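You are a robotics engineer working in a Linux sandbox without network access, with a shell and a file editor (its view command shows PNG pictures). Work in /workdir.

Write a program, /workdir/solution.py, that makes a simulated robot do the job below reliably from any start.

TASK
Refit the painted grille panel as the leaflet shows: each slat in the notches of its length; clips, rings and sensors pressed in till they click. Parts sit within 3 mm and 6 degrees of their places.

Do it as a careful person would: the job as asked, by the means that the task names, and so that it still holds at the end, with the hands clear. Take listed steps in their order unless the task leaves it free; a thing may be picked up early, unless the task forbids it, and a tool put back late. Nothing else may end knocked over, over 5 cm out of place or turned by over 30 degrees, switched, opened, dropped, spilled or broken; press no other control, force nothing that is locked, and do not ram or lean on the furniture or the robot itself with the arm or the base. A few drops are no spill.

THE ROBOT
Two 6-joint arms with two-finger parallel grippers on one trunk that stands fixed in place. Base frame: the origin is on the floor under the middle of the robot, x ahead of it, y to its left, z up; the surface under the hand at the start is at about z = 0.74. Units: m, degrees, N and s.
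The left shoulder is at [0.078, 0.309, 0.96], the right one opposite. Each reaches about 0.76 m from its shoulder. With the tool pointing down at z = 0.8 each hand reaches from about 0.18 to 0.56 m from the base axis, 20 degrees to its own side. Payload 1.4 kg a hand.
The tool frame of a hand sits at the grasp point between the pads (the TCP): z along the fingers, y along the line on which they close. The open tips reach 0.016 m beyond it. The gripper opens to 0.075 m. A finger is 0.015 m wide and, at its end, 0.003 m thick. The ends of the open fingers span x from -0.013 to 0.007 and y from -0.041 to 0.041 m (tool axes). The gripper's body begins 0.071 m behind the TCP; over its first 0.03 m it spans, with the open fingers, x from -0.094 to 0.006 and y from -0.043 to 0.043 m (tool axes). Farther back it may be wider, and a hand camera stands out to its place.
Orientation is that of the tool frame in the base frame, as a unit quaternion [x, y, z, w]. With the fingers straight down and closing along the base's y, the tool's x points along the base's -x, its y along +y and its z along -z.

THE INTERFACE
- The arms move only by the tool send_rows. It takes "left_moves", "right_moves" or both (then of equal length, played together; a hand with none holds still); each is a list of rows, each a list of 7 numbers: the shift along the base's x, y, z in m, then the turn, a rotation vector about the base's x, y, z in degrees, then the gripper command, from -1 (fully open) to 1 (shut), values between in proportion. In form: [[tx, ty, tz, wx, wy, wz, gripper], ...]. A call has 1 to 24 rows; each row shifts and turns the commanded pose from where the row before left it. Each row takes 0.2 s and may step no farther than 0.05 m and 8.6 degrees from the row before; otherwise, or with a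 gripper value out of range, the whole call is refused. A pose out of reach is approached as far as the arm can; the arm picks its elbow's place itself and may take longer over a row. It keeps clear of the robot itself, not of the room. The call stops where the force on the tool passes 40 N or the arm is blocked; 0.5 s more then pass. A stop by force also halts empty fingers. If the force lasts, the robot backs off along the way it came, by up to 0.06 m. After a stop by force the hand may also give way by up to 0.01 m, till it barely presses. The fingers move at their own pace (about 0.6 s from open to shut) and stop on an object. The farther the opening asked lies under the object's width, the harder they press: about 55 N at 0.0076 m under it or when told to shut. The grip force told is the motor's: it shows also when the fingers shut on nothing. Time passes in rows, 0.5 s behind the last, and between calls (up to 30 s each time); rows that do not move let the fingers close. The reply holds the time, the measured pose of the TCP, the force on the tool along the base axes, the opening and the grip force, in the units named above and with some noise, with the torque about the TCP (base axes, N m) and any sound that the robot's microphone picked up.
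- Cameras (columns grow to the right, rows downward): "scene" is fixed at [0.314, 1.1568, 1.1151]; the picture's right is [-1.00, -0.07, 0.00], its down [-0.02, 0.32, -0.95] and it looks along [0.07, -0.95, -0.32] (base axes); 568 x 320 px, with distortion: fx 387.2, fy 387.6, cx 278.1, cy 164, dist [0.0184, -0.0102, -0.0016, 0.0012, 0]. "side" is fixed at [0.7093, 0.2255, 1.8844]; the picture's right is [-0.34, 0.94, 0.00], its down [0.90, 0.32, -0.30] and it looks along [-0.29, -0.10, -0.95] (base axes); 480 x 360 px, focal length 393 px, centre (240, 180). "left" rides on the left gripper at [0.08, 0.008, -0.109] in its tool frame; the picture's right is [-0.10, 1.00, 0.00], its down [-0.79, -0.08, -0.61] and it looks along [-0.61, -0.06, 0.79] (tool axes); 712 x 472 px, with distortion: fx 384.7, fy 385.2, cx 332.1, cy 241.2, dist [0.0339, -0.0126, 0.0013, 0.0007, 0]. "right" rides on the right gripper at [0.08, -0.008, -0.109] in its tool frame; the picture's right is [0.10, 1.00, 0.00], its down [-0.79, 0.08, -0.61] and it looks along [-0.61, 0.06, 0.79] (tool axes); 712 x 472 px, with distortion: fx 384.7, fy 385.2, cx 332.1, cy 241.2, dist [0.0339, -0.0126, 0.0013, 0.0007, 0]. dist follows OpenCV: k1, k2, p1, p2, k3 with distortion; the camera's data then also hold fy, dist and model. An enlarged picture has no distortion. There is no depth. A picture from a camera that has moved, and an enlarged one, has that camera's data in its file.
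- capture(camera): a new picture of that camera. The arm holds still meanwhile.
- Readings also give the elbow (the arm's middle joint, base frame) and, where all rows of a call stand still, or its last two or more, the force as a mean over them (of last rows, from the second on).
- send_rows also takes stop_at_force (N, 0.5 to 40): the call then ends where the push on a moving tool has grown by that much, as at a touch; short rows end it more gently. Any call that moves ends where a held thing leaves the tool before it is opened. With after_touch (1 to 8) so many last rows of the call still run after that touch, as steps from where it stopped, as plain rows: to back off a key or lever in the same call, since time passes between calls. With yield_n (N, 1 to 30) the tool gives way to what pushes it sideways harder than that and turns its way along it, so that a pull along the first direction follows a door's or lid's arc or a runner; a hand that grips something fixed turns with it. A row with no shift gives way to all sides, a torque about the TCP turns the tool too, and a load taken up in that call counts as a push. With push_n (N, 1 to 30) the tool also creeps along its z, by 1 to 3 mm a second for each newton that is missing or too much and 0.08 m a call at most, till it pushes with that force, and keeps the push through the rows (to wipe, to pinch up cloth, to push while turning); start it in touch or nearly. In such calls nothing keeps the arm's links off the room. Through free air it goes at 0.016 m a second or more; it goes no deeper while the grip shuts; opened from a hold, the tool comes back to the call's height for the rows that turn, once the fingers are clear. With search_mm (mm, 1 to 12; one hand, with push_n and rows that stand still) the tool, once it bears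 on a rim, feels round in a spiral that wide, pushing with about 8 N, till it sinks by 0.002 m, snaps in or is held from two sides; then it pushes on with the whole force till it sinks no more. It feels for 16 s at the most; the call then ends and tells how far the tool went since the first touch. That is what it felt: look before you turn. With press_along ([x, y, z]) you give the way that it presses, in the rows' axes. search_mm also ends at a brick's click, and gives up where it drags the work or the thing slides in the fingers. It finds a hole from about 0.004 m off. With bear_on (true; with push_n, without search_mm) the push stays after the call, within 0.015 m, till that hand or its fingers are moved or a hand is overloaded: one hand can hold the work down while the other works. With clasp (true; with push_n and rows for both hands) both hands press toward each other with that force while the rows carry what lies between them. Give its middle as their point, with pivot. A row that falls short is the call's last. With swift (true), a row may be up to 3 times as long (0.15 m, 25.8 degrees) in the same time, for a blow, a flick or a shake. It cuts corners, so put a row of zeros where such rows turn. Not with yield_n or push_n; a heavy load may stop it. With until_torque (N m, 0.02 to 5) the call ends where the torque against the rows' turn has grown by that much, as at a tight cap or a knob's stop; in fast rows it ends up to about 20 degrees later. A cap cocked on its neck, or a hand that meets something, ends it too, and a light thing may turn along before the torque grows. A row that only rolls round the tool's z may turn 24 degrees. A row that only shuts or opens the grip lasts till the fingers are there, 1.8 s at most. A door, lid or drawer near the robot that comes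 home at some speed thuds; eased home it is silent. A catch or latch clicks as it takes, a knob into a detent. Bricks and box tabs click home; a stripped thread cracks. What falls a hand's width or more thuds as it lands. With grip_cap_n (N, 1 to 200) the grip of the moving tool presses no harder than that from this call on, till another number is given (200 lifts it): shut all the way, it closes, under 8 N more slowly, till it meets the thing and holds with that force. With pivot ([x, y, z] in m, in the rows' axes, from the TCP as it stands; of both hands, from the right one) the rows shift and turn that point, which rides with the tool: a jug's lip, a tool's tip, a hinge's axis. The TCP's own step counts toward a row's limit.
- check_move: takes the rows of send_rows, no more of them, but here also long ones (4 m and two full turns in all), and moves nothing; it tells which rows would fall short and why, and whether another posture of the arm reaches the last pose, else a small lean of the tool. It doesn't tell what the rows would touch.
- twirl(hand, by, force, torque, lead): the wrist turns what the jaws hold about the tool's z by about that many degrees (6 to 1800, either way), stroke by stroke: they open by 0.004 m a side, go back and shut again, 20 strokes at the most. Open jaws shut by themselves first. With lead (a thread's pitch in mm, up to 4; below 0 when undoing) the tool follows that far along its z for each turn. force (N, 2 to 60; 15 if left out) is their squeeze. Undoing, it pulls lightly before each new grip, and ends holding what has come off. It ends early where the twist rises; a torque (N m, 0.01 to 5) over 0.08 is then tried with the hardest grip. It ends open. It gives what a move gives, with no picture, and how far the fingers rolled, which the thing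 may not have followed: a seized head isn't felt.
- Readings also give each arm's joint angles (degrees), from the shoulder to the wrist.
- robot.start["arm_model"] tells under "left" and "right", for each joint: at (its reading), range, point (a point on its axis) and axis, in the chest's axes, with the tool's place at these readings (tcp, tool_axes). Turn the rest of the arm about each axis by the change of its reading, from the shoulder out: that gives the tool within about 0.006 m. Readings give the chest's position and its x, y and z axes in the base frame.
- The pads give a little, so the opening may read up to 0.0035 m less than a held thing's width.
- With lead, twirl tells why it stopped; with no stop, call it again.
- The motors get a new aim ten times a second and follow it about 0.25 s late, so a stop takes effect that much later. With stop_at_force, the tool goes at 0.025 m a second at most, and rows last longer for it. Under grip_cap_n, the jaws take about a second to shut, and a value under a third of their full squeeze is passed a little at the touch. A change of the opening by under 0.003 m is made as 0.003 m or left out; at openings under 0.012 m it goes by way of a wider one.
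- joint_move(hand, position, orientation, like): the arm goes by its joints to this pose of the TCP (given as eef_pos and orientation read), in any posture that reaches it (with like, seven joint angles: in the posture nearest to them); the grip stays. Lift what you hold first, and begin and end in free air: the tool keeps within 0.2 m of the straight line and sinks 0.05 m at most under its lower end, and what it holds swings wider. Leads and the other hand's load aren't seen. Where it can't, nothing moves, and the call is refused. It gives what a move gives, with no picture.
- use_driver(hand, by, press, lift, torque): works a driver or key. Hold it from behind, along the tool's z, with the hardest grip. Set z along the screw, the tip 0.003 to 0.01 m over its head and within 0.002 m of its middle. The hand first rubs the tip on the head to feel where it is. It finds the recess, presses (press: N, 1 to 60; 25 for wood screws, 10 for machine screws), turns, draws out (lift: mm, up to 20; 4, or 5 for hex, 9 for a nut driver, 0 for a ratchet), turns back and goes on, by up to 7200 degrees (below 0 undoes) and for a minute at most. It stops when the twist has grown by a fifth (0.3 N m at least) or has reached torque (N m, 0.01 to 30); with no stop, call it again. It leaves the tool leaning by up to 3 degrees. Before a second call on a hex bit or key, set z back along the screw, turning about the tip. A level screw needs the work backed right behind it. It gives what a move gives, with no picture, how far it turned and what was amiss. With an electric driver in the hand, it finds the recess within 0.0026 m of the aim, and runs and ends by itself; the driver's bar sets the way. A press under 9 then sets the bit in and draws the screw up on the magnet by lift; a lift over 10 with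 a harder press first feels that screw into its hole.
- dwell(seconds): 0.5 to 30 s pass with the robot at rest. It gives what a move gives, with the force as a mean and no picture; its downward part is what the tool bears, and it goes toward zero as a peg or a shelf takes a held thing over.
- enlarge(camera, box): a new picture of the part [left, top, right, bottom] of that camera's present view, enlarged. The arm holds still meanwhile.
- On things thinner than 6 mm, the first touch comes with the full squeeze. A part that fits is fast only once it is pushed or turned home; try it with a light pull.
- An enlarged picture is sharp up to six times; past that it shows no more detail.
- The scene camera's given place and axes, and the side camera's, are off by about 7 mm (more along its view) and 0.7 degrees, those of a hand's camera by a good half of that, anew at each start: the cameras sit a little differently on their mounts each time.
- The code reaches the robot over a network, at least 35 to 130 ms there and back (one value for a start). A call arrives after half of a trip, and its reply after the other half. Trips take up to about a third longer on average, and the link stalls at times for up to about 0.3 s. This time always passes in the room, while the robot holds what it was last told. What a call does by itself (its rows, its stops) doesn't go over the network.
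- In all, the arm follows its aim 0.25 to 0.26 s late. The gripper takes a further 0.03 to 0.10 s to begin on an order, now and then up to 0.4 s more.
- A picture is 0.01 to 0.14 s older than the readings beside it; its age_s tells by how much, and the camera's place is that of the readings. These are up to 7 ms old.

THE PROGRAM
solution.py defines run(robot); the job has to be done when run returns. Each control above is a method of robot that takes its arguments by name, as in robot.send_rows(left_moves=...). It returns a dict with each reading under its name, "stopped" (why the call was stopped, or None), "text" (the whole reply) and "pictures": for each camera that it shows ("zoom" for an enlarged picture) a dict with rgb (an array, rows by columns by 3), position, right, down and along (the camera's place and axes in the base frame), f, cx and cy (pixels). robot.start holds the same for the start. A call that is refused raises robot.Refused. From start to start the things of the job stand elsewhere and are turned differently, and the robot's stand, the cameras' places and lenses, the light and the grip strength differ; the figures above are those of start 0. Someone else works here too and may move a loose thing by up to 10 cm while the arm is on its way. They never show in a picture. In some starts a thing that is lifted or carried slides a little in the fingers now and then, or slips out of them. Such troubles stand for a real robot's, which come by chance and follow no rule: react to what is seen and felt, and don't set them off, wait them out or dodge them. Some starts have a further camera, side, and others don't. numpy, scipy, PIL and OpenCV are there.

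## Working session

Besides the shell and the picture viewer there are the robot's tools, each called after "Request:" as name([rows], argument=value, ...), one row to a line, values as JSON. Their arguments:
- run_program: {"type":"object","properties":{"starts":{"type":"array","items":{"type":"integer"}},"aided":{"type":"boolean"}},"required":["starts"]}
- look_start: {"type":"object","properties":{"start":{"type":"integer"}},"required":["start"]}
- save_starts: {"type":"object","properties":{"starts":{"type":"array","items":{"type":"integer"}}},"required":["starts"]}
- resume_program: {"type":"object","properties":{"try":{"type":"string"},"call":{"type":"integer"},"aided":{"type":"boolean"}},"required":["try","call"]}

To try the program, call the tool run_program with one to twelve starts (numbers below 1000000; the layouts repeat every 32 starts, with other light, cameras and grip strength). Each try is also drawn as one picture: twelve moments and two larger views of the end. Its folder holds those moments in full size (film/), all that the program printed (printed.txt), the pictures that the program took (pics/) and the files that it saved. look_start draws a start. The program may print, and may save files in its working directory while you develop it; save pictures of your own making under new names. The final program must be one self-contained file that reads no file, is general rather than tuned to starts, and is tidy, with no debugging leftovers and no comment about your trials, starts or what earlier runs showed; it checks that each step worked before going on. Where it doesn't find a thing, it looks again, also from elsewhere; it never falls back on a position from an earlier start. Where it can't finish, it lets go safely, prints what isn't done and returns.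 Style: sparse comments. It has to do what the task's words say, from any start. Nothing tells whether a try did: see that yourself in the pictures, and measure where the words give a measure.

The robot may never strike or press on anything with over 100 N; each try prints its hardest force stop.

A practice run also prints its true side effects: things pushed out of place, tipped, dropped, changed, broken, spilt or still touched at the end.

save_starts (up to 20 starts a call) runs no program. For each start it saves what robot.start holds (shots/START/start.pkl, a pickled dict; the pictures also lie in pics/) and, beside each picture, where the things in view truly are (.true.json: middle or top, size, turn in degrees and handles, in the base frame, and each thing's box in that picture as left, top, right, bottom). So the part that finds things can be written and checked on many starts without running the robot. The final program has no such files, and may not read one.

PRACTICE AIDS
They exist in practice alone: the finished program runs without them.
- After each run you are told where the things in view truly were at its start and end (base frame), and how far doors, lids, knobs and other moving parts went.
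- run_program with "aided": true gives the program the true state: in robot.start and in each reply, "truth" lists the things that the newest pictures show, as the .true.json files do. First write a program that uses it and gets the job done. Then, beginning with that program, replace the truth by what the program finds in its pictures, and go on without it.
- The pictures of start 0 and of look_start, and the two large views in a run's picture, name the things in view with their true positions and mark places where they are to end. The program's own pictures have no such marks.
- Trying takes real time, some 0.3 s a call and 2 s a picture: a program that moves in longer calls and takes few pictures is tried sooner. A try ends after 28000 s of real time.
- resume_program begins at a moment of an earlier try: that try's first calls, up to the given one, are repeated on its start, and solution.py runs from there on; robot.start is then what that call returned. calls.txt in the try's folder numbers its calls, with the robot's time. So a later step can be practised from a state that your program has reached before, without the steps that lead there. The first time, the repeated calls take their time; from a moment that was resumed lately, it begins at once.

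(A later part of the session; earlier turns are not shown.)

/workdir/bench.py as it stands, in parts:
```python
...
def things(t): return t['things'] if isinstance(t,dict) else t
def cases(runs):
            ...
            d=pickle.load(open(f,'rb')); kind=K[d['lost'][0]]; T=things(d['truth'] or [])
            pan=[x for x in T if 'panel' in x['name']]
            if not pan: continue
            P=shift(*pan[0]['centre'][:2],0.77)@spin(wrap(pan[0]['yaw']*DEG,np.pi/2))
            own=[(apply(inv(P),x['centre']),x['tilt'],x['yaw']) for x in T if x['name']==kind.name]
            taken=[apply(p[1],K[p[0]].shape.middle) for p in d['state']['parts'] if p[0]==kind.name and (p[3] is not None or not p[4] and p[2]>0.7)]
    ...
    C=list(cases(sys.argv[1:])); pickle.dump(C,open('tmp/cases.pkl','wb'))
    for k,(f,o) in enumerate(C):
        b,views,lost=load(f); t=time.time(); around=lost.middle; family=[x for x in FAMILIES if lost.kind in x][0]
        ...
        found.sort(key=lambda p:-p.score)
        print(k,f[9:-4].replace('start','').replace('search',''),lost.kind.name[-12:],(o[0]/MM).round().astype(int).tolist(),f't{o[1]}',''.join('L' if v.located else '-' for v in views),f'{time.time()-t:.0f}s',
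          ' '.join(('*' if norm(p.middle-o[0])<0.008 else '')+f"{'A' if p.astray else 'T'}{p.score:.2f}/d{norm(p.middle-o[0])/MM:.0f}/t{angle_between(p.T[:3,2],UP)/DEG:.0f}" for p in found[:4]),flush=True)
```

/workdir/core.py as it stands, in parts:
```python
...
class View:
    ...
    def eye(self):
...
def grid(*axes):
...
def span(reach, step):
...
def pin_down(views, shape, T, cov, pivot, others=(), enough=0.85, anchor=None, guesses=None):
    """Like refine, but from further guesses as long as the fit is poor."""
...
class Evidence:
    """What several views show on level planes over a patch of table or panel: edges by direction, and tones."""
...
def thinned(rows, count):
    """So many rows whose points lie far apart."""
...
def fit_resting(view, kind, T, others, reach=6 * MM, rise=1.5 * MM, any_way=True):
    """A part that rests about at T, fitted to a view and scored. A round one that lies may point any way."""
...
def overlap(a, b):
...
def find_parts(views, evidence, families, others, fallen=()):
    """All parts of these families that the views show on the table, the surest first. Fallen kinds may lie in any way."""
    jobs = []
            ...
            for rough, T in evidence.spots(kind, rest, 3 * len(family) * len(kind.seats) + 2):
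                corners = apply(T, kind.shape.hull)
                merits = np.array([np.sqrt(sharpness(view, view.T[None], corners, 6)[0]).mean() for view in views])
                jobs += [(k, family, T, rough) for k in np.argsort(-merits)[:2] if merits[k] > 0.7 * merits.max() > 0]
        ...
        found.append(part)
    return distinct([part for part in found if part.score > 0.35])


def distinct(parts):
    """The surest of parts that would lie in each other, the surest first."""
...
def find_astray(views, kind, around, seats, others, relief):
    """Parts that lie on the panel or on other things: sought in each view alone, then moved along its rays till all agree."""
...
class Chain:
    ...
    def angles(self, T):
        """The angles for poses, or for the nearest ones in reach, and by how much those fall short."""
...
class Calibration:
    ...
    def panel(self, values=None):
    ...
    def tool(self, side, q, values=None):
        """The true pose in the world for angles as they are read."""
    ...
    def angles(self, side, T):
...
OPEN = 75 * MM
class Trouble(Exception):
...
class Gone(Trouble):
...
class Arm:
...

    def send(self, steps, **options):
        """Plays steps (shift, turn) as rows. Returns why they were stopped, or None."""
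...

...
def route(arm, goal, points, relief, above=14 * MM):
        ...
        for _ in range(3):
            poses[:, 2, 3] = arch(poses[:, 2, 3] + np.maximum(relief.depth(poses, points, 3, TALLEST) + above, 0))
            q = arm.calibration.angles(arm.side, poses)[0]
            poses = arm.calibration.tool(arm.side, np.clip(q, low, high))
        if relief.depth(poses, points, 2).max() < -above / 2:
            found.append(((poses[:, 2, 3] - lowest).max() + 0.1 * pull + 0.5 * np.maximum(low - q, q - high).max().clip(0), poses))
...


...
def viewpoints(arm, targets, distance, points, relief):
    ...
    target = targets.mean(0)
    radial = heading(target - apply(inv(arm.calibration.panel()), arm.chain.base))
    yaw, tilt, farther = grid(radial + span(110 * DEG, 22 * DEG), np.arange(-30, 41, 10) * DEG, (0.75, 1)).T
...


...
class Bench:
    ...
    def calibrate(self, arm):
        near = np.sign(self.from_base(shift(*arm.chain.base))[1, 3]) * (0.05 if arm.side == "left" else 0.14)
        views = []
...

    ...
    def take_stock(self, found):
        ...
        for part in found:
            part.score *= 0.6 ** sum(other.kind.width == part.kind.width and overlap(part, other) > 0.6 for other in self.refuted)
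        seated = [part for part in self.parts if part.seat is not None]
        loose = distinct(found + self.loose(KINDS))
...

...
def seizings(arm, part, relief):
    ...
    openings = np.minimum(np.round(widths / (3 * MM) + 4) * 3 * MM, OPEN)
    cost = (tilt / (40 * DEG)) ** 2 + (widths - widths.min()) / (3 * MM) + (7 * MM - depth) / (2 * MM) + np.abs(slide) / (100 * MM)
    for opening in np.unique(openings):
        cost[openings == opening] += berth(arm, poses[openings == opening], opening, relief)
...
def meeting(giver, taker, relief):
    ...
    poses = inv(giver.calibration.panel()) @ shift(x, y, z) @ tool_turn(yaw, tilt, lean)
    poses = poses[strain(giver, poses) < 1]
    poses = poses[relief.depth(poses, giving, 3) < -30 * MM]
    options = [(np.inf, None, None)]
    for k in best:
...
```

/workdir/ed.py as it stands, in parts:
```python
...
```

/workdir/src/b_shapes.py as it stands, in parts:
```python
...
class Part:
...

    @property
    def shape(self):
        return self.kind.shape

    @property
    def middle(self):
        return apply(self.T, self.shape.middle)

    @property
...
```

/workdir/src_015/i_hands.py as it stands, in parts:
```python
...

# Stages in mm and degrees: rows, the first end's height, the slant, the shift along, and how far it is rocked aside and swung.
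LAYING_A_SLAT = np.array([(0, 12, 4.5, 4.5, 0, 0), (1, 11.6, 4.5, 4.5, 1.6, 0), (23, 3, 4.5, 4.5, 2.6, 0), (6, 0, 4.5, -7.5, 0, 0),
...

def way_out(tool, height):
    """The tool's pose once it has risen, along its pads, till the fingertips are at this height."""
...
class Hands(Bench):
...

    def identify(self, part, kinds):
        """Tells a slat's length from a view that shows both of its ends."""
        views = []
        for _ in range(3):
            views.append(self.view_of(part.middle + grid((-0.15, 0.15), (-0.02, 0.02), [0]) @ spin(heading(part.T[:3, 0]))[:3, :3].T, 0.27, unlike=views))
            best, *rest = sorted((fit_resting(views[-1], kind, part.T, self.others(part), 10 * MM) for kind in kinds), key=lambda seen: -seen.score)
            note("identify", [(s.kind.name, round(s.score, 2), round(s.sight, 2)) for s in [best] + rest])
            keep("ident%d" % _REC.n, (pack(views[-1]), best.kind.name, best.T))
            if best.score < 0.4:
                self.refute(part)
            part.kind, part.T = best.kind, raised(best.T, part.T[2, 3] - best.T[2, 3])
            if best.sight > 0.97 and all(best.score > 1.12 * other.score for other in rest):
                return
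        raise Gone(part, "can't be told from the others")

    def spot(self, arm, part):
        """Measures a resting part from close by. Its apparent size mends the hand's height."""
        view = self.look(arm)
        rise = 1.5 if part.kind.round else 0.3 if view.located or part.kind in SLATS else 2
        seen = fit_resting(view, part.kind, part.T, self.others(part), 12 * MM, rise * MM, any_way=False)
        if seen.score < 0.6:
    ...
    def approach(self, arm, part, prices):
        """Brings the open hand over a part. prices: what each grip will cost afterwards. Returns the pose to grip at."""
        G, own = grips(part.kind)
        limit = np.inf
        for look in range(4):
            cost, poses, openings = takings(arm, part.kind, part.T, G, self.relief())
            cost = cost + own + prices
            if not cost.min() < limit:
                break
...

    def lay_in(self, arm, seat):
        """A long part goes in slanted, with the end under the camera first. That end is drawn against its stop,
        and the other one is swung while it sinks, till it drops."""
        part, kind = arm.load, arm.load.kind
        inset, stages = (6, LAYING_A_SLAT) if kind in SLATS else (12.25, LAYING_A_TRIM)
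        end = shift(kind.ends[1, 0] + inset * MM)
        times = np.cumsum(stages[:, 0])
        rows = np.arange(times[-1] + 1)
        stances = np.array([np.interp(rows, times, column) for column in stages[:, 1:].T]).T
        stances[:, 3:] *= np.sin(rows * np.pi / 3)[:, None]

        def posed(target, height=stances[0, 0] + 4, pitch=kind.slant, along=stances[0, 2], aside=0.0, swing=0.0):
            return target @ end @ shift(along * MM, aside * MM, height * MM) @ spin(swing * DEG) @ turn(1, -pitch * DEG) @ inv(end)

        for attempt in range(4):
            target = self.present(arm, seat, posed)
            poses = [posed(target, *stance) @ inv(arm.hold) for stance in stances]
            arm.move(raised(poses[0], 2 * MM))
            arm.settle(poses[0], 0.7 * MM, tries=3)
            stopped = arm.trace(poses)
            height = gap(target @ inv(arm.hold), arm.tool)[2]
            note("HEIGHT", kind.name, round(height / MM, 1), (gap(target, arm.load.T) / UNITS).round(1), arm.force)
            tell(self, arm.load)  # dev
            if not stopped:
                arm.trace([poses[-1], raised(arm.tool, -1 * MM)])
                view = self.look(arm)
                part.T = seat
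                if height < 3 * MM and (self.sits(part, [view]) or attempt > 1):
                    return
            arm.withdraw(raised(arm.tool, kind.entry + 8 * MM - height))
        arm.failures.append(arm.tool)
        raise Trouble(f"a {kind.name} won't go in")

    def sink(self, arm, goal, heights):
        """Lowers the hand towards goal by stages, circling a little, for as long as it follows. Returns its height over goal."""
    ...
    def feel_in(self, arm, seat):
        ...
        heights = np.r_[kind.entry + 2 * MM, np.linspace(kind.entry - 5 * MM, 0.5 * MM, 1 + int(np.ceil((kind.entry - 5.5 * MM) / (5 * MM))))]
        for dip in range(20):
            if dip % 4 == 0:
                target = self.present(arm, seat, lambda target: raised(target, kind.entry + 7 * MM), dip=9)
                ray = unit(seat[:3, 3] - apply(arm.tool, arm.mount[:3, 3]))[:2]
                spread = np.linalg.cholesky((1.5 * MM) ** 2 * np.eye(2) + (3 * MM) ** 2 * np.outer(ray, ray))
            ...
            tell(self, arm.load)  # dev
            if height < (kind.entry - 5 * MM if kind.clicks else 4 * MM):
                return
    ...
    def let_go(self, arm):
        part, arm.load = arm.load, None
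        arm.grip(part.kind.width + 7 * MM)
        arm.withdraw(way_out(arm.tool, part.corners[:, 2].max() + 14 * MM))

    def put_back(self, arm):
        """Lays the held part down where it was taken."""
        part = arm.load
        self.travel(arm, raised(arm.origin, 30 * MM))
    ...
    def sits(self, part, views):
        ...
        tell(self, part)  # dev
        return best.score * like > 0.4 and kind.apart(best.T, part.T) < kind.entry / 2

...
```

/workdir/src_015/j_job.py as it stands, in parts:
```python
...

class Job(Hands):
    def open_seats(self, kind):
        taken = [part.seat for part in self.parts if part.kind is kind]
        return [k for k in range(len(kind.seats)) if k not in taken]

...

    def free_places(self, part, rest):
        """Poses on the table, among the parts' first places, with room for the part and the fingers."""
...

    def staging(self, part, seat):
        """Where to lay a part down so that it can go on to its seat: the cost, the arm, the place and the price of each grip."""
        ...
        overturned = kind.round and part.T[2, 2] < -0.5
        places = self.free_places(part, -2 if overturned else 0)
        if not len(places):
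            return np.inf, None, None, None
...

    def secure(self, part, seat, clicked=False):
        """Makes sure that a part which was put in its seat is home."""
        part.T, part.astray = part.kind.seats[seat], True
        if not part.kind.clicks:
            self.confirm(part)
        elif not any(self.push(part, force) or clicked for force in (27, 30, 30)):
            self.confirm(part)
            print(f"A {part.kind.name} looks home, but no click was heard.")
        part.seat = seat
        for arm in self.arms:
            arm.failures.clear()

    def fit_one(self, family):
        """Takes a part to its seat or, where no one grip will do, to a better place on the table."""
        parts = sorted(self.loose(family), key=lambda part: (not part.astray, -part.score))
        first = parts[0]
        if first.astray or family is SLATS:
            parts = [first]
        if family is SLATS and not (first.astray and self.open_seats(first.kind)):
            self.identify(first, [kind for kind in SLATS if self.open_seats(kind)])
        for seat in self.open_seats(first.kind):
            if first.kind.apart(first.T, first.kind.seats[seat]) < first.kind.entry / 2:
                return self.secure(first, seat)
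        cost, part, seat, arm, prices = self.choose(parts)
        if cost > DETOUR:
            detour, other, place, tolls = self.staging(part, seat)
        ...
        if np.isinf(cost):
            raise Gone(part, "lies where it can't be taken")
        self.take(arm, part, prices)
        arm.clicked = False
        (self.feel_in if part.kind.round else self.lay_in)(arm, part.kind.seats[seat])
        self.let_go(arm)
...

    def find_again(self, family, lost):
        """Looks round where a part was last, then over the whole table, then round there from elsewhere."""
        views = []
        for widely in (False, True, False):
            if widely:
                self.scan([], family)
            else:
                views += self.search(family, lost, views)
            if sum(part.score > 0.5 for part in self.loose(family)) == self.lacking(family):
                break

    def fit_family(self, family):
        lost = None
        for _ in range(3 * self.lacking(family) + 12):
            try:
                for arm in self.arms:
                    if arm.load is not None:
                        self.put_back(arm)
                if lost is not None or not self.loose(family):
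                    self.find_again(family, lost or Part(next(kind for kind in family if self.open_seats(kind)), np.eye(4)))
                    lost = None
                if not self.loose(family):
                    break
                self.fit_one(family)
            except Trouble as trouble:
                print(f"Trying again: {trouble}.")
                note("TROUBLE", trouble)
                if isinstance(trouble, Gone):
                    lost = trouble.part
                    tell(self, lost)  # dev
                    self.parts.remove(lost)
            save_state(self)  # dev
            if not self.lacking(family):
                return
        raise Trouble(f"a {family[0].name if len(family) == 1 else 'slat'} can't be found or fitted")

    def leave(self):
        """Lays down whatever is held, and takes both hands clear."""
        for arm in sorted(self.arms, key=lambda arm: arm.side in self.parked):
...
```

```bash
cd /workdir; cat > e3.py <<'E'
from ed import *
import re
# ---- route: the shoulder makes up for height that the limits take away
sub('f_plan','''            poses[:, 2, 3] = arch(poses[:, 2, 3] + np.maximum(relief.depth(poses, points, 3, TALLEST) + above, 0))
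            q = arm.calibration.angles(arm.side, poses)[0]
            poses = arm.calibration.tool(arm.side, np.clip(q, low, high))
''','''            poses[:, 2, 3] = heights = arch(poses[:, 2, 3] + np.maximum(relief.depth(poses, points, 3, TALLEST) + above, 0))
            q = arm.calibration.angles(arm.side, poses)[0]
            within = np.clip(q, low, high)
            poses = arm.calibration.tool(arm.side, within)
            within[:, 1] -= (heights - poses[:, 2, 3]) / np.maximum(arm.reach(poses), 0.2)
            poses = arm.calibration.tool(arm.side, within)
''')
sub('e_arm','''    def send(self, steps, **options):''','''    @property
    def base(self):
        return apply(inv(self.calibration.panel()), self.chain.base)

    def reach(self, poses):
        return np.linalg.norm(poses[:, :2, 3] - self.base[:2], axis=1)

    def send(self, steps, **options):''')
sub('f_plan','heading(target - apply(inv(arm.calibration.panel()), arm.chain.base))','heading(target - arm.base)')
sub('g_bench','np.sign(self.from_base(shift(*arm.chain.base))[1, 3])','np.sign(arm.base[1])')

# ---- hands
s=open('src/i_hands.py').read()
a=s.index('# Stages in mm'); b=s.index('def way_out')
s=s[:a]+'''# Stages of laying a long part in (mm and degrees): rows, the first end's height, the slant, that end's shifts along and aside, the swing.
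INTO_NOTCH = np.array([(0, 14, 4.5, 19, 4, 0), (3, 4.5, 4.5, 19, 4, 0), (5, 4.5, 4.5, 7, 4, 0), (10, 4.5, 4.5, 3, -10, 0),
                       (4, 2, 4.5, -4, 0, 0), (2, 2, 4.5, -4, 0, 0)])
ONTO_BOSS = np.array([(0, 8, 9, -3, 0, 0), (5, 4.3, 9, -3, 0.9, 0), (3, 3.7, 9, -2, -1.3, 0), (3, 3.3, 9, -1, 1.4, 0),
                      (3, 2.9, 9, 0, -1.6, 0), (3, 2.5, 9, 1.3, 1.7, 0), (3, 2, 9, 2.6, -1.9, 0), (4, 1.5, 9, 4, 0.5, 0)])
LOWERING = np.array([(4, 0.5, 3.6, 0, 0, 0), (3, 0, 3.2, 0, 0, 0.6), (4, 0, 2.7, 0, 0, -0.8), (4, -0.5, 2.2, 0, 0, 1),
                     (5, -1, 1.6, 0, 0, -1.5), (8, -1, 1, 0, 0, 2.4), (12, -1, 0.3, 0, 0, -3.5), (14, -1, -0.5, 0, 0, 4),
                     (8, -1.5, -1.2, 0, 0, 0), (4, -3, 0, 0, 0, 0)])


def row_by_row(stages):
    times = np.cumsum(stages[:, 0])
    return np.array([np.interp(np.arange(times[0], times[-1] + 1), times, column) for column in stages[:, 1:].T]).T


'''+s[b:]
open('src/i_hands.py','w').write(s)

func('i_hands','identify','''
    def identify(self, part, kinds):
        """Tells a slat's length from a view that shows both of its ends."""
        views, doubted = [], False
        for _ in range(4):
            corners = part.middle + apply(spin(heading(part.T[:3, 0])), grid((-0.15, 0.15), (-0.02, 0.02), [0]))
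            views.append(self.view_of(corners, 0.27, unlike=views))
            best, *rest = sorted((fit_resting(views[-1], kind, part.T, self.others(part), 10 * MM) for kind in kinds), key=lambda seen: -seen.score)
            note("identify", [(s.kind.name, round(s.score, 2), round(s.sight, 2)) for s in [best] + rest])
            keep("ident%d" % _REC.n, (pack(views[-1]), best.kind.name, best.T))
            if best.score < (0.4 if doubted else 0.15):
                self.refute(part)
            if best.score < 0.4:
                doubted = True
                continue
            part.kind, part.T = best.kind, raised(best.T, part.T[2, 3] - best.T[2, 3])
            if best.sight > 0.97 and all(best.score > 1.12 * other.score for other in rest):
                return
        raise Gone(part, "can't be told from the others")
''')
func('i_hands','refute','''
    def refute(self, part, why="isn't where it was"):
        self.refuted.append(part)
        raise Gone(part, why)
''')
sub('i_hands','''        """Brings the open hand over a part. prices: what each grip will cost afterwards. Returns the pose to grip at."""
        G, own = grips(part.kind)
        limit = np.inf
        for look in range(4):
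            cost, poses, openings = takings(arm, part.kind, part.T, G, self.relief())
            cost = cost + own + prices
''','''        """Brings the open hand over a part, and returns the pose to grip at."""
        G, own = grips(part.kind)
        limit = np.inf
        for look in range(4):
            if prices is None:
                cost, poses, openings = seizings(arm, part, self.relief())
            else:
                cost, poses, openings = takings(arm, part.kind, part.T, G, self.relief())
                cost = cost + own + prices
''')
func('i_hands','take','''
    def take(self, arm, part, prices=None):
        """Lifts a part. prices: what each of its usual grips will cost afterwards; without them any grip will do."""
        goal = self.approach(arm, part, prices)
        hover, opening = arm.tool, arm.opening
        least, most = (0.6 * opening - 7 * MM, opening - 6 * MM) if prices is None else part.kind.width + np.array([-4.5, 0.4]) * MM
        blocked = arm.move(goal, pace=10 * MM) or gap(goal, arm.tool)[2] > 6 * MM
        if not blocked:
            arm.settle(goal, 1.0 * MM, tries=2)
            note("at part", (gap(arm.tool, goal) / UNITS).round(1))
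            arm.grip(0)
            note("gripped", round(arm.width / MM, 1))
            if part.kind is TRIM and arm.width > most + 1.5 * MM:
                # The pads have caught its plate, so the hand is lower than reckoned.
                arm.grip(opening)
                arm.error[2] -= 3.5 * MM
                arm.settle(goal, 1.0 * MM, tries=2)
                arm.grip(0)
                note("gripped again", round(arm.width / MM, 1))
        if blocked or not least < arm.width < most:
            arm.grip(opening)
            arm.withdraw(hover)
            arm.failures.append(goal)
            raise Gone(part, "wasn't gripped")
        hold = inv(arm.tool) @ part.T
        hold = hold if prices is None and part.kind.round else squared(part.kind, hold)
        arm.load, arm.hold, arm.origin = part, hold, arm.tool
        if prices is None or part.astray:
            with contextlib.suppress(Trouble):
                arm.origin = self.room_for(arm, part, hold, arm.tool @ hold)
        arm.move(raised(arm.tool, 25 * MM), pace=10 * MM)
        self.check_hold(arm, first=True)
''')
func('i_hands','lay_in','''
    def lay_in(self, arm, seat):
        """A long part goes in slanted, first with the end under the camera. A slat's end slides along the window's edge till its
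        notch catches it, a trim's is rocked onto its boss. The other end is swung while it sinks, till it drops."""
        part, kind = arm.load, arm.load.kind
        inset, entering = (6, INTO_NOTCH) if kind in SLATS else (12.25, ONTO_BOSS)
        end = shift(kind.ends[1, 0] + inset * MM)

        def posed(target, height, slant, along, aside, swing):
            return target @ end @ shift(along * MM, aside * MM, height * MM) @ spin(swing * DEG) @ turn(1, -slant * DEG) @ inv(end)

        for offset in (0, 0, 2, -2, 0):
            target = self.present(arm, seat, lambda target: raised(posed(target, *entering[0, 1:]), 4 * MM))
            stages = entering * (1, 1, 1, 1, np.sign(target[0, 1]), 1) + (0, 0, 0, 0, offset, 0)
            poses = [posed(target, *stance) @ inv(arm.hold) for stance in row_by_row(stages)]
            arm.move(raised(poses[0], 2 * MM))
            arm.settle(poses[0], 1.0 * MM, lever=0.12, tries=3)
            stopped = arm.trace(poses)
            along, aside, height = (inv(target @ end) @ part.T @ end)[:3, 3] / MM
            note("ENTERED", kind.name, np.round((along, aside, height), 1), (gap(poses[-1], arm.tool) / UNITS).round(1), arm.force)
            tell(self, arm.load)  # dev
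            if not stopped and (kind is TRIM or max(along, height) < 6):
                stages = np.vstack([stages[-1], LOWERING + np.array([0, 0, 0, along - 3, aside, 0]) * (kind in SLATS)])
                poses = [posed(target, *stance) @ inv(arm.hold) for stance in row_by_row(stages)]
                stopped = arm.trace(poses)
                note("HEIGHT", kind.name, round(gap(target @ inv(arm.hold), arm.tool)[2] / MM, 1), (gap(target, arm.load.T) / UNITS).round(1), arm.force)
                tell(self, arm.load)  # dev
                if not stopped and gap(target @ inv(arm.hold), arm.tool)[2] < 3 * MM:
                    arm.trace([poses[-1], raised(arm.tool, -1 * MM)])
                    return
            arm.withdraw(raised(arm.tool, kind.entry + 8 * MM - gap(target @ inv(arm.hold), arm.tool)[2]))
        arm.failures.append(arm.tool)
        raise Trouble(f"a {kind.name} won't go in")
''')
sub('i_hands','''        for dip in range(20):
            if dip % 4 == 0:
                target = self.present(arm, seat, lambda target: raised(target, kind.entry + 7 * MM), dip=9)
''','''        axes = []
        for dip in range(12):
            if dip % 3 == 0:
                target = self.present(arm, seat, lambda target: raised(target, kind.entry + 7 * MM), dip=9)
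                axes.append(arm.hold[:3, 2])
                if angle_between(axes[0], axes[-1]) > 6 * DEG:
                    raise Trouble(f"a {kind.name} has turned in the fingers")
''')
sub('i_hands','if height < (kind.entry - 5 * MM if kind.clicks else 4 * MM):','if height < 5 * MM:')
sub('i_hands','''    def put_back(self, arm):
        """Lays the held part down where it was taken."""
''','''    def free_places(self, part, rest, turns):
        """Poses on the table, among the parts' first places and in so many turns of 30 degrees, with room for the part and the fingers."""
        relief = self.relief(part)
        points = grid(span(0.4, 0.02), span(0.6, 0.02))
        points = points[(points @ self.table[:, :2].T + self.table[:, 2]).max(1) < 0]
        room = cv2.distanceTransform((relief.maps[0] == 0).astype(np.uint8), cv2.DIST_L2, 3)
        room = room[tuple(((points - relief.LOW) / MM).astype(int).T)] * MM
        points = thinned(points[room >= min(0.07, 0.8 * room.max())], 14)
        places = np.array([shift(x, y, TABLE) @ spin(30 * DEG * k) @ rest for x, y in points for k in range(turns)])
        return places[relief.depth(places, np.c_[part.shape.points, np.zeros(len(part.shape.points))], 3) < 2 * MM]

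    def room_for(self, arm, part, hold, T):
        """The tool's pose for laying a part on a free place, with the same side up as at T."""
        poses = self.free_places(part, part.kind.grounded(pose(T[:3, :3])), 12) @ inv(hold)
        cost = berth(arm, poses, part.kind.width + 14 * MM, self.relief(part)) + np.abs(arm.reach(poses) - 0.36) / (40 * MM)
        if not np.isfinite(cost).any():
            raise Trouble(f"there is no room for a {part.kind.name}")
        return poses[cost.argmin()]

    def hand_over(self, giver, taker):
        """Passes the held part to the other hand, in a grip with which that can lay it down the right way up."""
        part = giver.load
        cost, meet, grip = meeting(giver, taker, self.relief(part))
        note("meeting", round(cost, 1))
        if np.isinf(cost):
            raise Trouble(f"a {part.kind.name} can't be turned over")
        origin = self.room_for(taker, part, inv(grip), UPRIGHT)
        self.travel(giver, meet)
        giver.failures.append(meet)
        self.parked.discard(taker.side)
        self.follow(taker, part.T @ grip @ shift(0, 0, -BACK_OFF), min(part.kind.width + 24 * MM, OPEN))
        for distance, doubt in ((50 * MM, 1), (28 * MM, 0.4)):
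            taker.move(part.T @ grip @ shift(0, 0, -distance), pace=15 * MM)
            view = taker.look()
            cov = np.diag([6 * MM * doubt] * 3 + [4 * DEG * doubt] * 3) ** 2
            fit = pin_down([view], part.shape, part.T, cov, part.middle, [(hand_shape(giver.width), giver.tool)], 0.9)
            note("offered", round(fit.score, 2), fit.count, (gap(part.T, fit.T) / UNITS).round(1))
            keep("hold%d" % _REC.n, (pack(view), part.kind.name, fit.T, part.T))
            part.T = fit.T if fit.score > 0.45 else part.T
        if not taker.move(part.T @ grip, pace=10 * MM):
            taker.settle(part.T @ grip, 1.0 * MM, tries=2)
            taker.grip(0)
            note("taken over", round(taker.width / MM, 1))
        if not abs(taker.width - part.kind.width) < 5 * MM:
            taker.grip(part.kind.width + 24 * MM)
            taker.move(taker.tool @ shift(0, 0, -BACK_OFF), pace=15 * MM)
            raise Trouble(f"a {part.kind.name} wasn't taken over")
        giver.load = None
        taker.load, taker.hold, taker.origin = part, squared(part.kind, inv(taker.tool) @ part.T), origin
        giver.grip(giver.width + 16 * MM)
        giver.move(giver.tool @ shift(0, 0, -BACK_OFF / 2), pace=10 * MM)
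        taker.move(taker.tool @ shift(0, 0, -BACK_OFF))

    def put_back(self, arm):
        """Lays the held part down where it was taken, or on the free place that was chosen for it."""
''')
sub('i_hands','''        arm.grip(part.kind.width + 7 * MM)
        arm.withdraw(way_out''','''        arm.grip(arm.width + 8.5 * MM)
        arm.withdraw(way_out''')
sub('i_hands','return best.score * like > 0.4 and','return best.score * like > (0.3 if kind in SLATS else 0.4) and')
sub('h_grasp','(7 * MM - depth) / (2 * MM) + np.abs(slide) / (100 * MM)','(7 * MM - depth) / (2 * MM)\n    cost += np.abs(np.abs(slide) - kind.slides[0]) / (20 * MM)')
sub('h_grasp','''    poses = poses[strain(giver, poses) < 1]
''','''    poses = poses[strain(giver, poses) < 1]
    poses = poses[strain(giver, poses @ shift(0, 0, -BACK_OFF / 2)) < 1]
''')

# ---- job
s=open('src/j_job.py').read()
a=s.index('    def free_places'); b=s.index('    def staging')
open('src/j_job.py','w').write(s[:a]+s[b:])
sub('j_job','''        places = self.free_places(part, -2 if overturned else 0)
''','''        rest = kind.rests[-2 if overturned else 0]
        places = self.free_places(part, rest, 6 if not kind.round else 1 if rest[2, 2] > 0.99 else 12)
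''')
func('j_job','secure','''
    def secure(self, part, seat, clicked=False):
        """Makes sure that a part which was put in its seat is home."""
        part.T, part.astray = part.kind.seats[seat], True
        if not part.kind.clicks:
            self.confirm(part)
        elif not clicked and not any(self.push(part, force) for force in (27, 30, 30)):
            raise Gone(part, "doesn't click")
        part.seat = seat
        for arm in self.arms:
            arm.failures.clear()

    def rescue(self, part):
        """Moves a part that no usual grip suits to a free place, and turns it over if it needs that."""
        costs = [seizings(arm, part, self.relief())[0].min() for arm in self.arms]
        note("RESCUE", part.kind.name, np.round(costs, 1), (part.middle / MM).round(), round(part.T[2, 2], 2))
        if np.isinf(min(costs)):
            self.refute(part, "lies where it can't be taken")
        arm, other = self.arms if costs[0] < costs[1] else self.arms[::-1]
        overturned = part.T[2, 2] < 0.5 and (part.kind is RING or not part.kind.round)
        self.take(arm, part)
        if overturned:
            self.hand_over(arm, other)
        self.put_back(other if overturned else arm)
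''')
sub('j_job','''            if first.kind.apart(first.T, first.kind.seats[seat]) < first.kind.entry / 2:
                return self.secure(first, seat)
''','''            if first.kind.apart(first.T, first.kind.seats[seat]) < first.kind.entry / 2 and first.T[2, 2] > 0.5 and not self.rechecked:
                self.rechecked = True
                return self.secure(first, seat)
''')
sub('j_job','''            raise Gone(part, "lies where it can't be taken")
        self.take(arm, part, prices)
        arm.clicked = False
''','''            return self.rescue(part)
        self.take(arm, part, prices)
        arm.clicked = self.rechecked = False
''')
sub('j_job','''class Job(Hands):
''','''class Job(Hands):
    rechecked = False

''')
func('j_job','search','''
    def search(self, family, kind, around, unlike):
        """Looks at a place from three sides, and returns the views."""
        views = []
        for _ in range(3):
            views.append(self.view_of(np.r_[around[:2], TABLE] + grid((-0.1, 0.1), (-0.1, 0.1), [0]), 0.33, unlike=unlike + views))
        keep("search%d" % _REC.n, dict(views=[pack(v) for v in views], lost=(kind.name, shift(*around)), truth=_REC.last.get("truth"), state=state_of(self)))
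        self.take_stock(self.shown(views, family, kind, around))
        return views

    def shown(self, views, family, kind, around):
        """The loose parts that views show round a place. What was known there before counts for less."""
        for part in self.loose(KINDS):
            part.score *= 0.8 if norm(part.middle[:2] - around[:2]) < 0.1 and (part.kind in family or not part.astray) else 1
        evidence = Evidence(views, around[:2] - 0.18, around[:2] + 0.18, TABLE, self.fixtures())
        found = find_parts(views, evidence, [other for other in FAMILIES if self.lacking(other)], self.fixtures(), family)
        solid = self.fixtures() + [(part.shape, part.T) for part in self.parts if part.kind not in family or part.seat is not None or not part.astray]
        found += find_astray(views, kind, around, [kind.seats[k] for k in self.open_seats(kind)], solid, Relief(solid))
        note("found", [(p.kind.name[:9], p.astray, round(float(p.score), 2), p.dev, (p.middle / MM).round().tolist(), round(angle_between(p.T[:3, 2], UP) / DEG)) for p in distinct(found) if p.kind in family])
        return found
''')
func('j_job','find_again','''
    def find_again(self, family, lost):
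        """Looks round where a part was last, over the whole table, round there from elsewhere, and over the panel."""
        kind = next(kind for kind in [lost.kind] + family if self.open_seats(kind))
        views = []
        for around in (lost.middle, None, lost.middle, np.array([0, 0.12, 0]), np.array([0, -0.12, 0])):
            if around is None:
                self.scan([], family)
            else:
                views = self.search(family, kind, around, views)
            if sum(part.score > 0.5 for part in self.loose(family)) == self.lacking(family):
                break
''')
func('j_job','fit_family','''
    def fit_family(self, family):
        lost, missing = None, False
        for _ in range(3 * self.lacking(family) + 12):
            try:
                for arm in self.arms:
                    if arm.load is not None:
                        self.put_back(arm)
                if missing or not self.loose(family):
                    self.find_again(family, lost or Part(family[0], np.eye(4)))
                    missing = False
                if not self.loose(family):
                    break
                self.fit_one(family)
            except Trouble as trouble:
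                print(f"Trying again: {trouble}.")
                note("TROUBLE", trouble)
                if isinstance(trouble, Gone):
                    tell(self, trouble.part)  # dev
                    self.parts.remove(trouble.part)
                    doubtful = trouble.part in self.refuted and trouble.part.score < 0.66
                    lost, missing = lost if lost and doubtful else trouble.part, True
            save_state(self)  # dev
            if not self.lacking(family):
                return
        raise Trouble(f"a {family[0].name if len(family) == 1 else 'slat'} can't be found or fitted")
''')

# ---- search
sub('d_search','''                corners = apply(T, kind.shape.hull)
                merits''','''                if (np.abs(T[:2, 3]) < PANEL.hull[:, :2].max(0)).all():
                    continue
                corners = apply(T, kind.shape.hull)
                merits''')
sub('d_search','return distinct([part for part in found if part.score > 0.35])','return [part for part in found if part.score > 0.35]',0)
sub('d_search','"""All parts of these families that the views show on the table, the surest first. Fallen kinds may lie in any way."""','"""All parts of these families that the views may show on the table. Fallen kinds may lie in any way."""')
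sub('g_bench','''            part.score *= 0.6 ** sum(other.kind.width == part.kind.width and overlap(part, other) > 0.6 for other in self.refuted)
''','''            alike = [other for other in self.refuted if other.kind.width == part.kind.width and abs(other.T[2, 2] - part.T[2, 2]) < 0.5]
            part.score *= 0.6 ** sum(overlap(part, other) > 0.6 for other in alike)
''')
E
cp -r src src_016pre; python3 e3.py && python3 build.py && python3 -c "import core"; cat off.py t6.py | head -60; cat t23.py
```

```text
from dv import *
import tab,time,sys
from types import SimpleNamespace as NS
def load(s,run='010'):
    d=pickle.load(open(f'runs/{run}_start{s}/survey.pkl','rb'))
    views=[View(p,p['T'],[(hand_shape(0.0),p['rider'])]) for p in d['views']]
    P=nudge(np.eye(4),d['values'][:6])
    return views,P,d
def truth(s,P):
    out=[]
    for t in tab.truth(s%32):
        out.append((t['name'],apply(inv(P),t['centre']),t['yaw']*DEG-heading(P[:3,0]),t['tilt']))
    return out
from core import *
import pickle,sys
def calls(path):
    f=open(path,'rb'); out=[]
    while True:
        try: out.append(pickle.load(f))
        except EOFError: return out
if __name__=='__main__':
  np.set_printoptions(suppress=True,linewidth=200,precision=2)
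  for s in (0,1):
    C=calls(f'runs/010_start{s}/calls.pkl'); st=C[0][2]
    chest=frame(st["chest axes"],st["chest position"])
    side='left'; ch=Chain(st['arm_model'][side],chest)
    if s==0: print(ch.limits/DEG, ch.links, ch.wrist)
    rd=lambda r: pose(Rotation.from_quat(r[side+'_orientation']).as_matrix(),r[side+'_eef_pos'])
    cmd=rd(st)
    for name,k,r in C[1:]:
        if name=='send_rows' and side+'_moves' in k:
            qs=[ch.angles(cmd)[0]]
            for row in k[side+'_moves']:
                cmd=nudge(cmd,np.r_[row[:3],np.array(row[3:6])*DEG]); qs.append(ch.angles(cmd)[0])
            q=ch.angles(rd(r))[0]
            print(len(qs)-1,'lag',(qs[-1]-q)/DEG,'last',((qs[-1]-qs[max(-3,-len(qs))])/DEG).round(0),'mm',gap(rd(r),cmd)[:3]/MM)
# planning feasibility of every part in each surveyed layout
from core import *
import glob,re,os,sys,time
np.set_printoptions(suppress=True,linewidth=220,precision=1)
for run in sys.argv[1:]:
    folder=f'runs/{run}'
    states=sorted(int(re.findall(r'\d+',os.path.basename(f))[0]) for f in glob.glob(folder+'/state*.pkl'))
    try: b=offline(folder,states[0])
    except Exception as e: print(run,'skip',e); continue
    out=[]
    for fam in FAMILIES:
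        while b.loose(fam):
            parts=b.loose(fam)[:1] if fam is SLATS else b.loose(fam)
            if not b.open_seats(parts[0].kind): parts[0].kind=[k for k in SLATS if b.open_seats(k)][0]
            cost,part,seat,arm,prices=b.choose(parts)
            s=f'{cost:.0f}'
            if cost>DETOUR: s+=f'/{b.staging(part,seat)[0]:.0f}'
            out.append(s); part.seat=seat; part.T=part.kind.seats[seat]
        out.append('|')
    print(run,' '.join(out),flush=True)
```

```bash
cd /workdir; python3 - <<'E'
s=open('bench.py').read()
a=s.index("        evidence = Evidence"); b=s.index("        print(k,")
s=s[:a]+'''        old=[(q.kind.width,q.middle) for q in b.loose(KINDS) if q.score>0.66 and not q.astray]
        kind=next(k for k in [lost.kind]+family if b.open_seats(k))
        found=distinct(b.shown(views,family,kind,around))
        found=[p for p in found if all(w!=p.kind.width or norm((p.middle-q)[:2])>0.012 for w,q in old)]
        extra=[f'{p.kind.name[-6:]}{p.score:.2f}' for p in found if p.kind not in family and p.score>0.55]
        found=[p for p in found if p.kind in family]
'''+s[b:]
s=s.replace("norm(p.middle-o[0])<0.008","norm(p.middle-o[0])<0.010").replace("for p in found[:4]),flush=True)","for p in found[:3]),extra or '',flush=True)")
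s=s.replace("for k,(f,o) in enumerate(C):","for k,(f,o) in list(enumerate(C))[int(os.environ.get('A',0))::int(os.environ.get('S',1))]:")
open('bench.py','w').write(s)
E
R="014_start3206 014_start3207 014_start3208 014_start3209 014_start5 015_start10 015_start39"
(A=0 S=2 timeout 3000 python3 bench.py $R > tmp/b0.txt 2>&1 &) ; (A=1 S=2 timeout 3000 python3 bench.py $R > tmp/b1.txt 2>&1 &) ; sleep 420; sort -n tmp/b0.txt tmp/b1.txt
```

```text
0 39/487 short slat [-12, 3, 6] t5 LLL 8s T0.77/d222/t0 *A0.63/d1/t3 A0.49/d42/t176 
1 39/1012 push clip [-207, -59, -20] t90 LL- 9s *T0.83/d1/t93 T0.37/d279/t90 ['t slat0.81']
2 39/1092 push clip [-223, -118, -20] t90 LLL 8s *T0.88/d1/t92 ['t slat0.78']
3 39/1176 push clip [-218, -96, -18] t180 LL- 9s *T0.94/d1/t180 T0.37/d252/t85 ['t slat0.80']
4 39/1312 push clip [-215, -96, -18] t180 LLL 8s *T0.92/d1/t180 T0.41/d177/t89 T0.37/d202/t89 ['t slat0.82']
```

```bash
cd /workdir; ls runs/014_start3206/search* runs/014_start5/search* runs/015_start10/search* | wc -l; python3 - <<'E'
from bench import *
f=sorted(glob.glob('runs/014_start3206/search*.pkl'))[0]
d=pickle.load(open(f,'rb')); print(d.keys()); t=d['truth']; print(type(t)); T=things(t); print([ (x['name']) for x in T]); print([x for x in T if 'panel' in x['name']]); print(d['state']['cal']['values'][:6])
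f=sorted(glob.glob('runs/015_start39/search*.pkl'))[0]
d=pickle.load(open(f,'rb'));T=things(d['truth']);print([x for x in T if 'panel' in x['name']]); print(d['state']['cal']['values'][:6])
E
```

```text
60
dict_keys(['views', 'lost', 'truth', 'state'])
<class 'list'>
[]
[]
[ 0.5  0.2  0.8 -0.   0.   0. ]
[{'name': 'grille panel', 'centre': [0.53, 0.101, 0.762], 'size': [0.44, 0.15, 0.028], 'yaw': -90.0, 'tilt': 0, 'foot_top_z': [0.748, 0.776]}]
[ 0.5  0.1  0.8 -0.   0.   0. ]
```

```bash
cd /workdir; python3 - <<'E'
from bench import *
C=calls('runs/014_start3206/calls.pkl')
for f in sorted(glob.glob('runs/014_start3206/search*.pkl'))[:4]:
    n=int(re.findall(r'\d+',f)[-1]); print(n,[(C[k][0],len(C[k][2].get('truth') or [])) for k in range(n-8,n+2)])
    d=pickle.load(open(f,'rb')); print(d['lost'][0],d['lost'][1][:3,3], len(d['truth']))
E
cat tmp/b0.txt | tail -5; python3 -c "
import pickle;print(len(pickle.load(open('/workdir/tmp/cases.pkl','rb'))))"
```

```text
127 [('send_rows', 0), ('send_rows', 0), ('send_rows', 0), ('capture', 0), ('send_rows', 0), ('capture', 0), ('send_rows', 0), ('send_rows', 0), ('capture', 0), ('send_rows', 0)]
long slat [ 0. -0.  0.] 0
136 [('send_rows', 0), ('capture', 0), ('send_rows', 0), ('capture', 0), ('send_rows', 0), ('capture', 0), ('send_rows', 0), ('send_rows', 0), ('capture', 0), ('send_rows', 0)]
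shortest slat [-0.1 -0.1 -0. ] 0
144 [('capture', 0), ('send_rows', 0), ('capture', 0), ('send_rows', 0), ('capture', 0), ('send_rows', 0), ('capture', 0), ('send_rows', 0), ('capture', 0), ('send_rows', 0)]
longest slat [-0.2  0.1 -0. ] 0
71 [('capture', 16), ('send_rows', 16), ('send_rows', 0), ('send_rows', 0), ('capture', 0), ('send_rows', 0), ('capture', 0), ('send_rows', 0), ('capture', 0), ('send_rows', 0)]
shortest slat [-0.1 -0.   0. ] 0
0 39/487 short slat [-12, 3, 6] t5 LLL 8s T0.77/d222/t0 *A0.63/d1/t3 A0.49/d42/t176 
2 39/1092 push clip [-223, -118, -20] t90 LLL 8s *T0.88/d1/t92 ['t slat0.78']
4 39/1312 push clip [-215, -96, -18] t180 LLL 8s *T0.92/d1/t180 T0.41/d177/t89 T0.37/d202/t89 ['t slat0.82']
5
```

```bash
cd /workdir; python3 - <<'E'
from bench import *
for r in ('014_start3206','014_start5','015_start10'):
    C=calls(f'runs/{r}/calls.pkl')
    L=[len(c[2].get('truth') or []) for c in C]
    print(r,len(L),''.join('x' if l else '.' for l in L[:300]))
E
python3 t26.py 014_start3206 014_start3207 014_start3208 014_start3209 2>&1 | cut -c1-900
```

```text
014_start3206 146 xxxxxxxxxxxxxxxxxxxxxxxxxxxxxxxxxxxxxxxxxxxxxxxxxxxxxxxxxxxxxxxxx.................................................................................
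014_start5 1581 xxxxxxxxxxxxxxxxxxxxxxxxxxxxxxxxxxxxxxxxxxxxxxxxxxxxxxxxxxxxxxxxxxxxxxxxxxxxxxxxxxxxxxxxxxxxxxxxxxxxxxxxxxxxxxxxxxxxxxxxxxxxxxxxxxxxxxxxxxxxxxxxxxxxxxxxxxxxxxxxxxxxxxxxxxxxxxxxxxxxxxxxxxxxxxxxxxxxxxxxxxxxxxxxxxxxxxxxxxxxxxxxxxxxxxxxxxxxxxxxxxxxxxxxxxxxxxxxxxxxxxxxxxxxxxxxxxxxxxxxxxxxxxxxxxxxxxxxxxxx
015_start10 1021 xxxxxxxxxxxxxxxxxxxxxxxxxxxxxxxxxxxxxxxxxxxxxxxxxxxxxxxxxxxxxxxxxxxxxxxxxxxxxxxxxxxxxxxxxxxxxxxxxxxxxxxxxxxxxxxxxxxxxxxxxxxxxxxxxxxxxxxxxxxxxxxxxxxxxxxxxxxxxxxxxxxxxxxxxxxxxxxxxxxxxxxxxxxxxxxxxxxxxxxxxxxxxxxxxxxxxxxxxxxxxxxxxxxxxxxxxxxxxxxxxxxxxxxxxxxxxxxxxxxxxxxxxxxxxxxxxxxxxxxxxxxxxxxxxxxxxxxxxxxx
014_start3206 65 shortest slat ?; 120 long slat ?
014_start3207 63 slat from [42, -4, 39] d16 z4 t5; 83 slat from [-41, -1, 37] d88 z-25 t90; 128 slat from [-13, -7, 35] d25 z-2 t91; 288 trim from [-52, 248, 30] d33 z-22 t0; 305 trim from [-16, 173, 27] d63 z-16 t168; 340 trim from [0, -110, 26] d27 z12 t3; 645 clip from [-69, -134, 31] d140 z-20 t90; 664 clip from [-58, -95, 29] d64 z-8 t90; 713 clip from [-58, -97, 32] d34 z-7 t101; 821 clip from [45, -206, 28] d136 z-7 t101; 862 light from [3, 249, 36] d69 z-13 t0; 880 light from [3, 218, 36] d145 z-13 t0; 996 light from [21, 180, 27] d22 z12 t46; 1070 ring from [22, 181, 39] d47 z16 t19; 1122 sensor from [129, 171, 34] d33 z-17 t180; 1139 sensor from [-31, 175, 31] d193 z-17 t180
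014_start3208 66 slat from [-113, -109, 32] d54 z-10 t5; 83 slat from [-7, -30, 36] d50 z3 t90; 165 slat from [-38, -2, 36] d71 z11 t0
014_start3209 67 slat from [9, 3, 34] d284 z-19 t0; 156 slat from [-12, 3, 35] d38 z9 t91; 187 slat from [-95, -99, 33] d150 z6 t3; 215 trim from [2, 110, 47] d23 z19 t9; 315 trim from [6, -78, 37] d140 z-22 t0; 403 side trim ?; 602 push clip ?; 650 push clip ?; 671 push clip ?; 807 push clip ?; 832 push clip ?; 891 fog light ?; 907 fog light ?; 936 fog light ring ?; 955 fog light ring ?; 974 fog light ring ?; 1050 parking sensor ?; 1067 parking sensor ?
```

```bash
cd /workdir; python3 - <<'E'
s=open('bench.py').read()
s=s.replace("""            pan=[x for x in T if 'panel' in x['name']]
            if not pan: continue
            P=shift(*pan[0]['centre'][:2],0.77)@spin(wrap(pan[0]['yaw']*DEG,np.pi/2))
""","""            pan=[x for x in T if 'panel' in x['name']]
            if not pan: continue
            P=nudge(np.eye(4),d['state']['cal']['values'][:6]); P[:3,3]=*pan[0]['centre'][:2],0.77
""")
open('bench.py','w').write(s)
from bench import *
for f in sorted(glob.glob('runs/014_start3207/search*.pkl'))[:6]:
    d=pickle.load(open(f,'rb')); T=things(d['truth']); print(f,len(T),[x for x in T if 'panel' in x['name']], d['state']['cal']['values'][:6]*1000)
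print(len(list(cases("014_start3206 014_start3207 014_start3208 014_start3209 014_start5 015_start10 015_start39".split()))))
E
```

```text
runs/014_start3207/search1002.pkl 16 [] [522.  114.9 765.8  -0.   11.7  29.1]
runs/014_start3207/search1076.pkl 16 [] [522.  114.9 765.9   0.   11.6  28.6]
runs/014_start3207/search1110.pkl 16 [] [522.  115.  765.8   0.1  11.7  28.6]
runs/014_start3207/search1128.pkl 16 [] [522.  115.  765.9   0.1  11.7  28.6]
runs/014_start3207/search1145.pkl 16 [] [521.9 115.1 765.9   0.1  11.9  28.5]
runs/014_start3207/search1153.pkl 16 [] [521.9 115.1 765.8   0.2  11.9  28.5]
5
```

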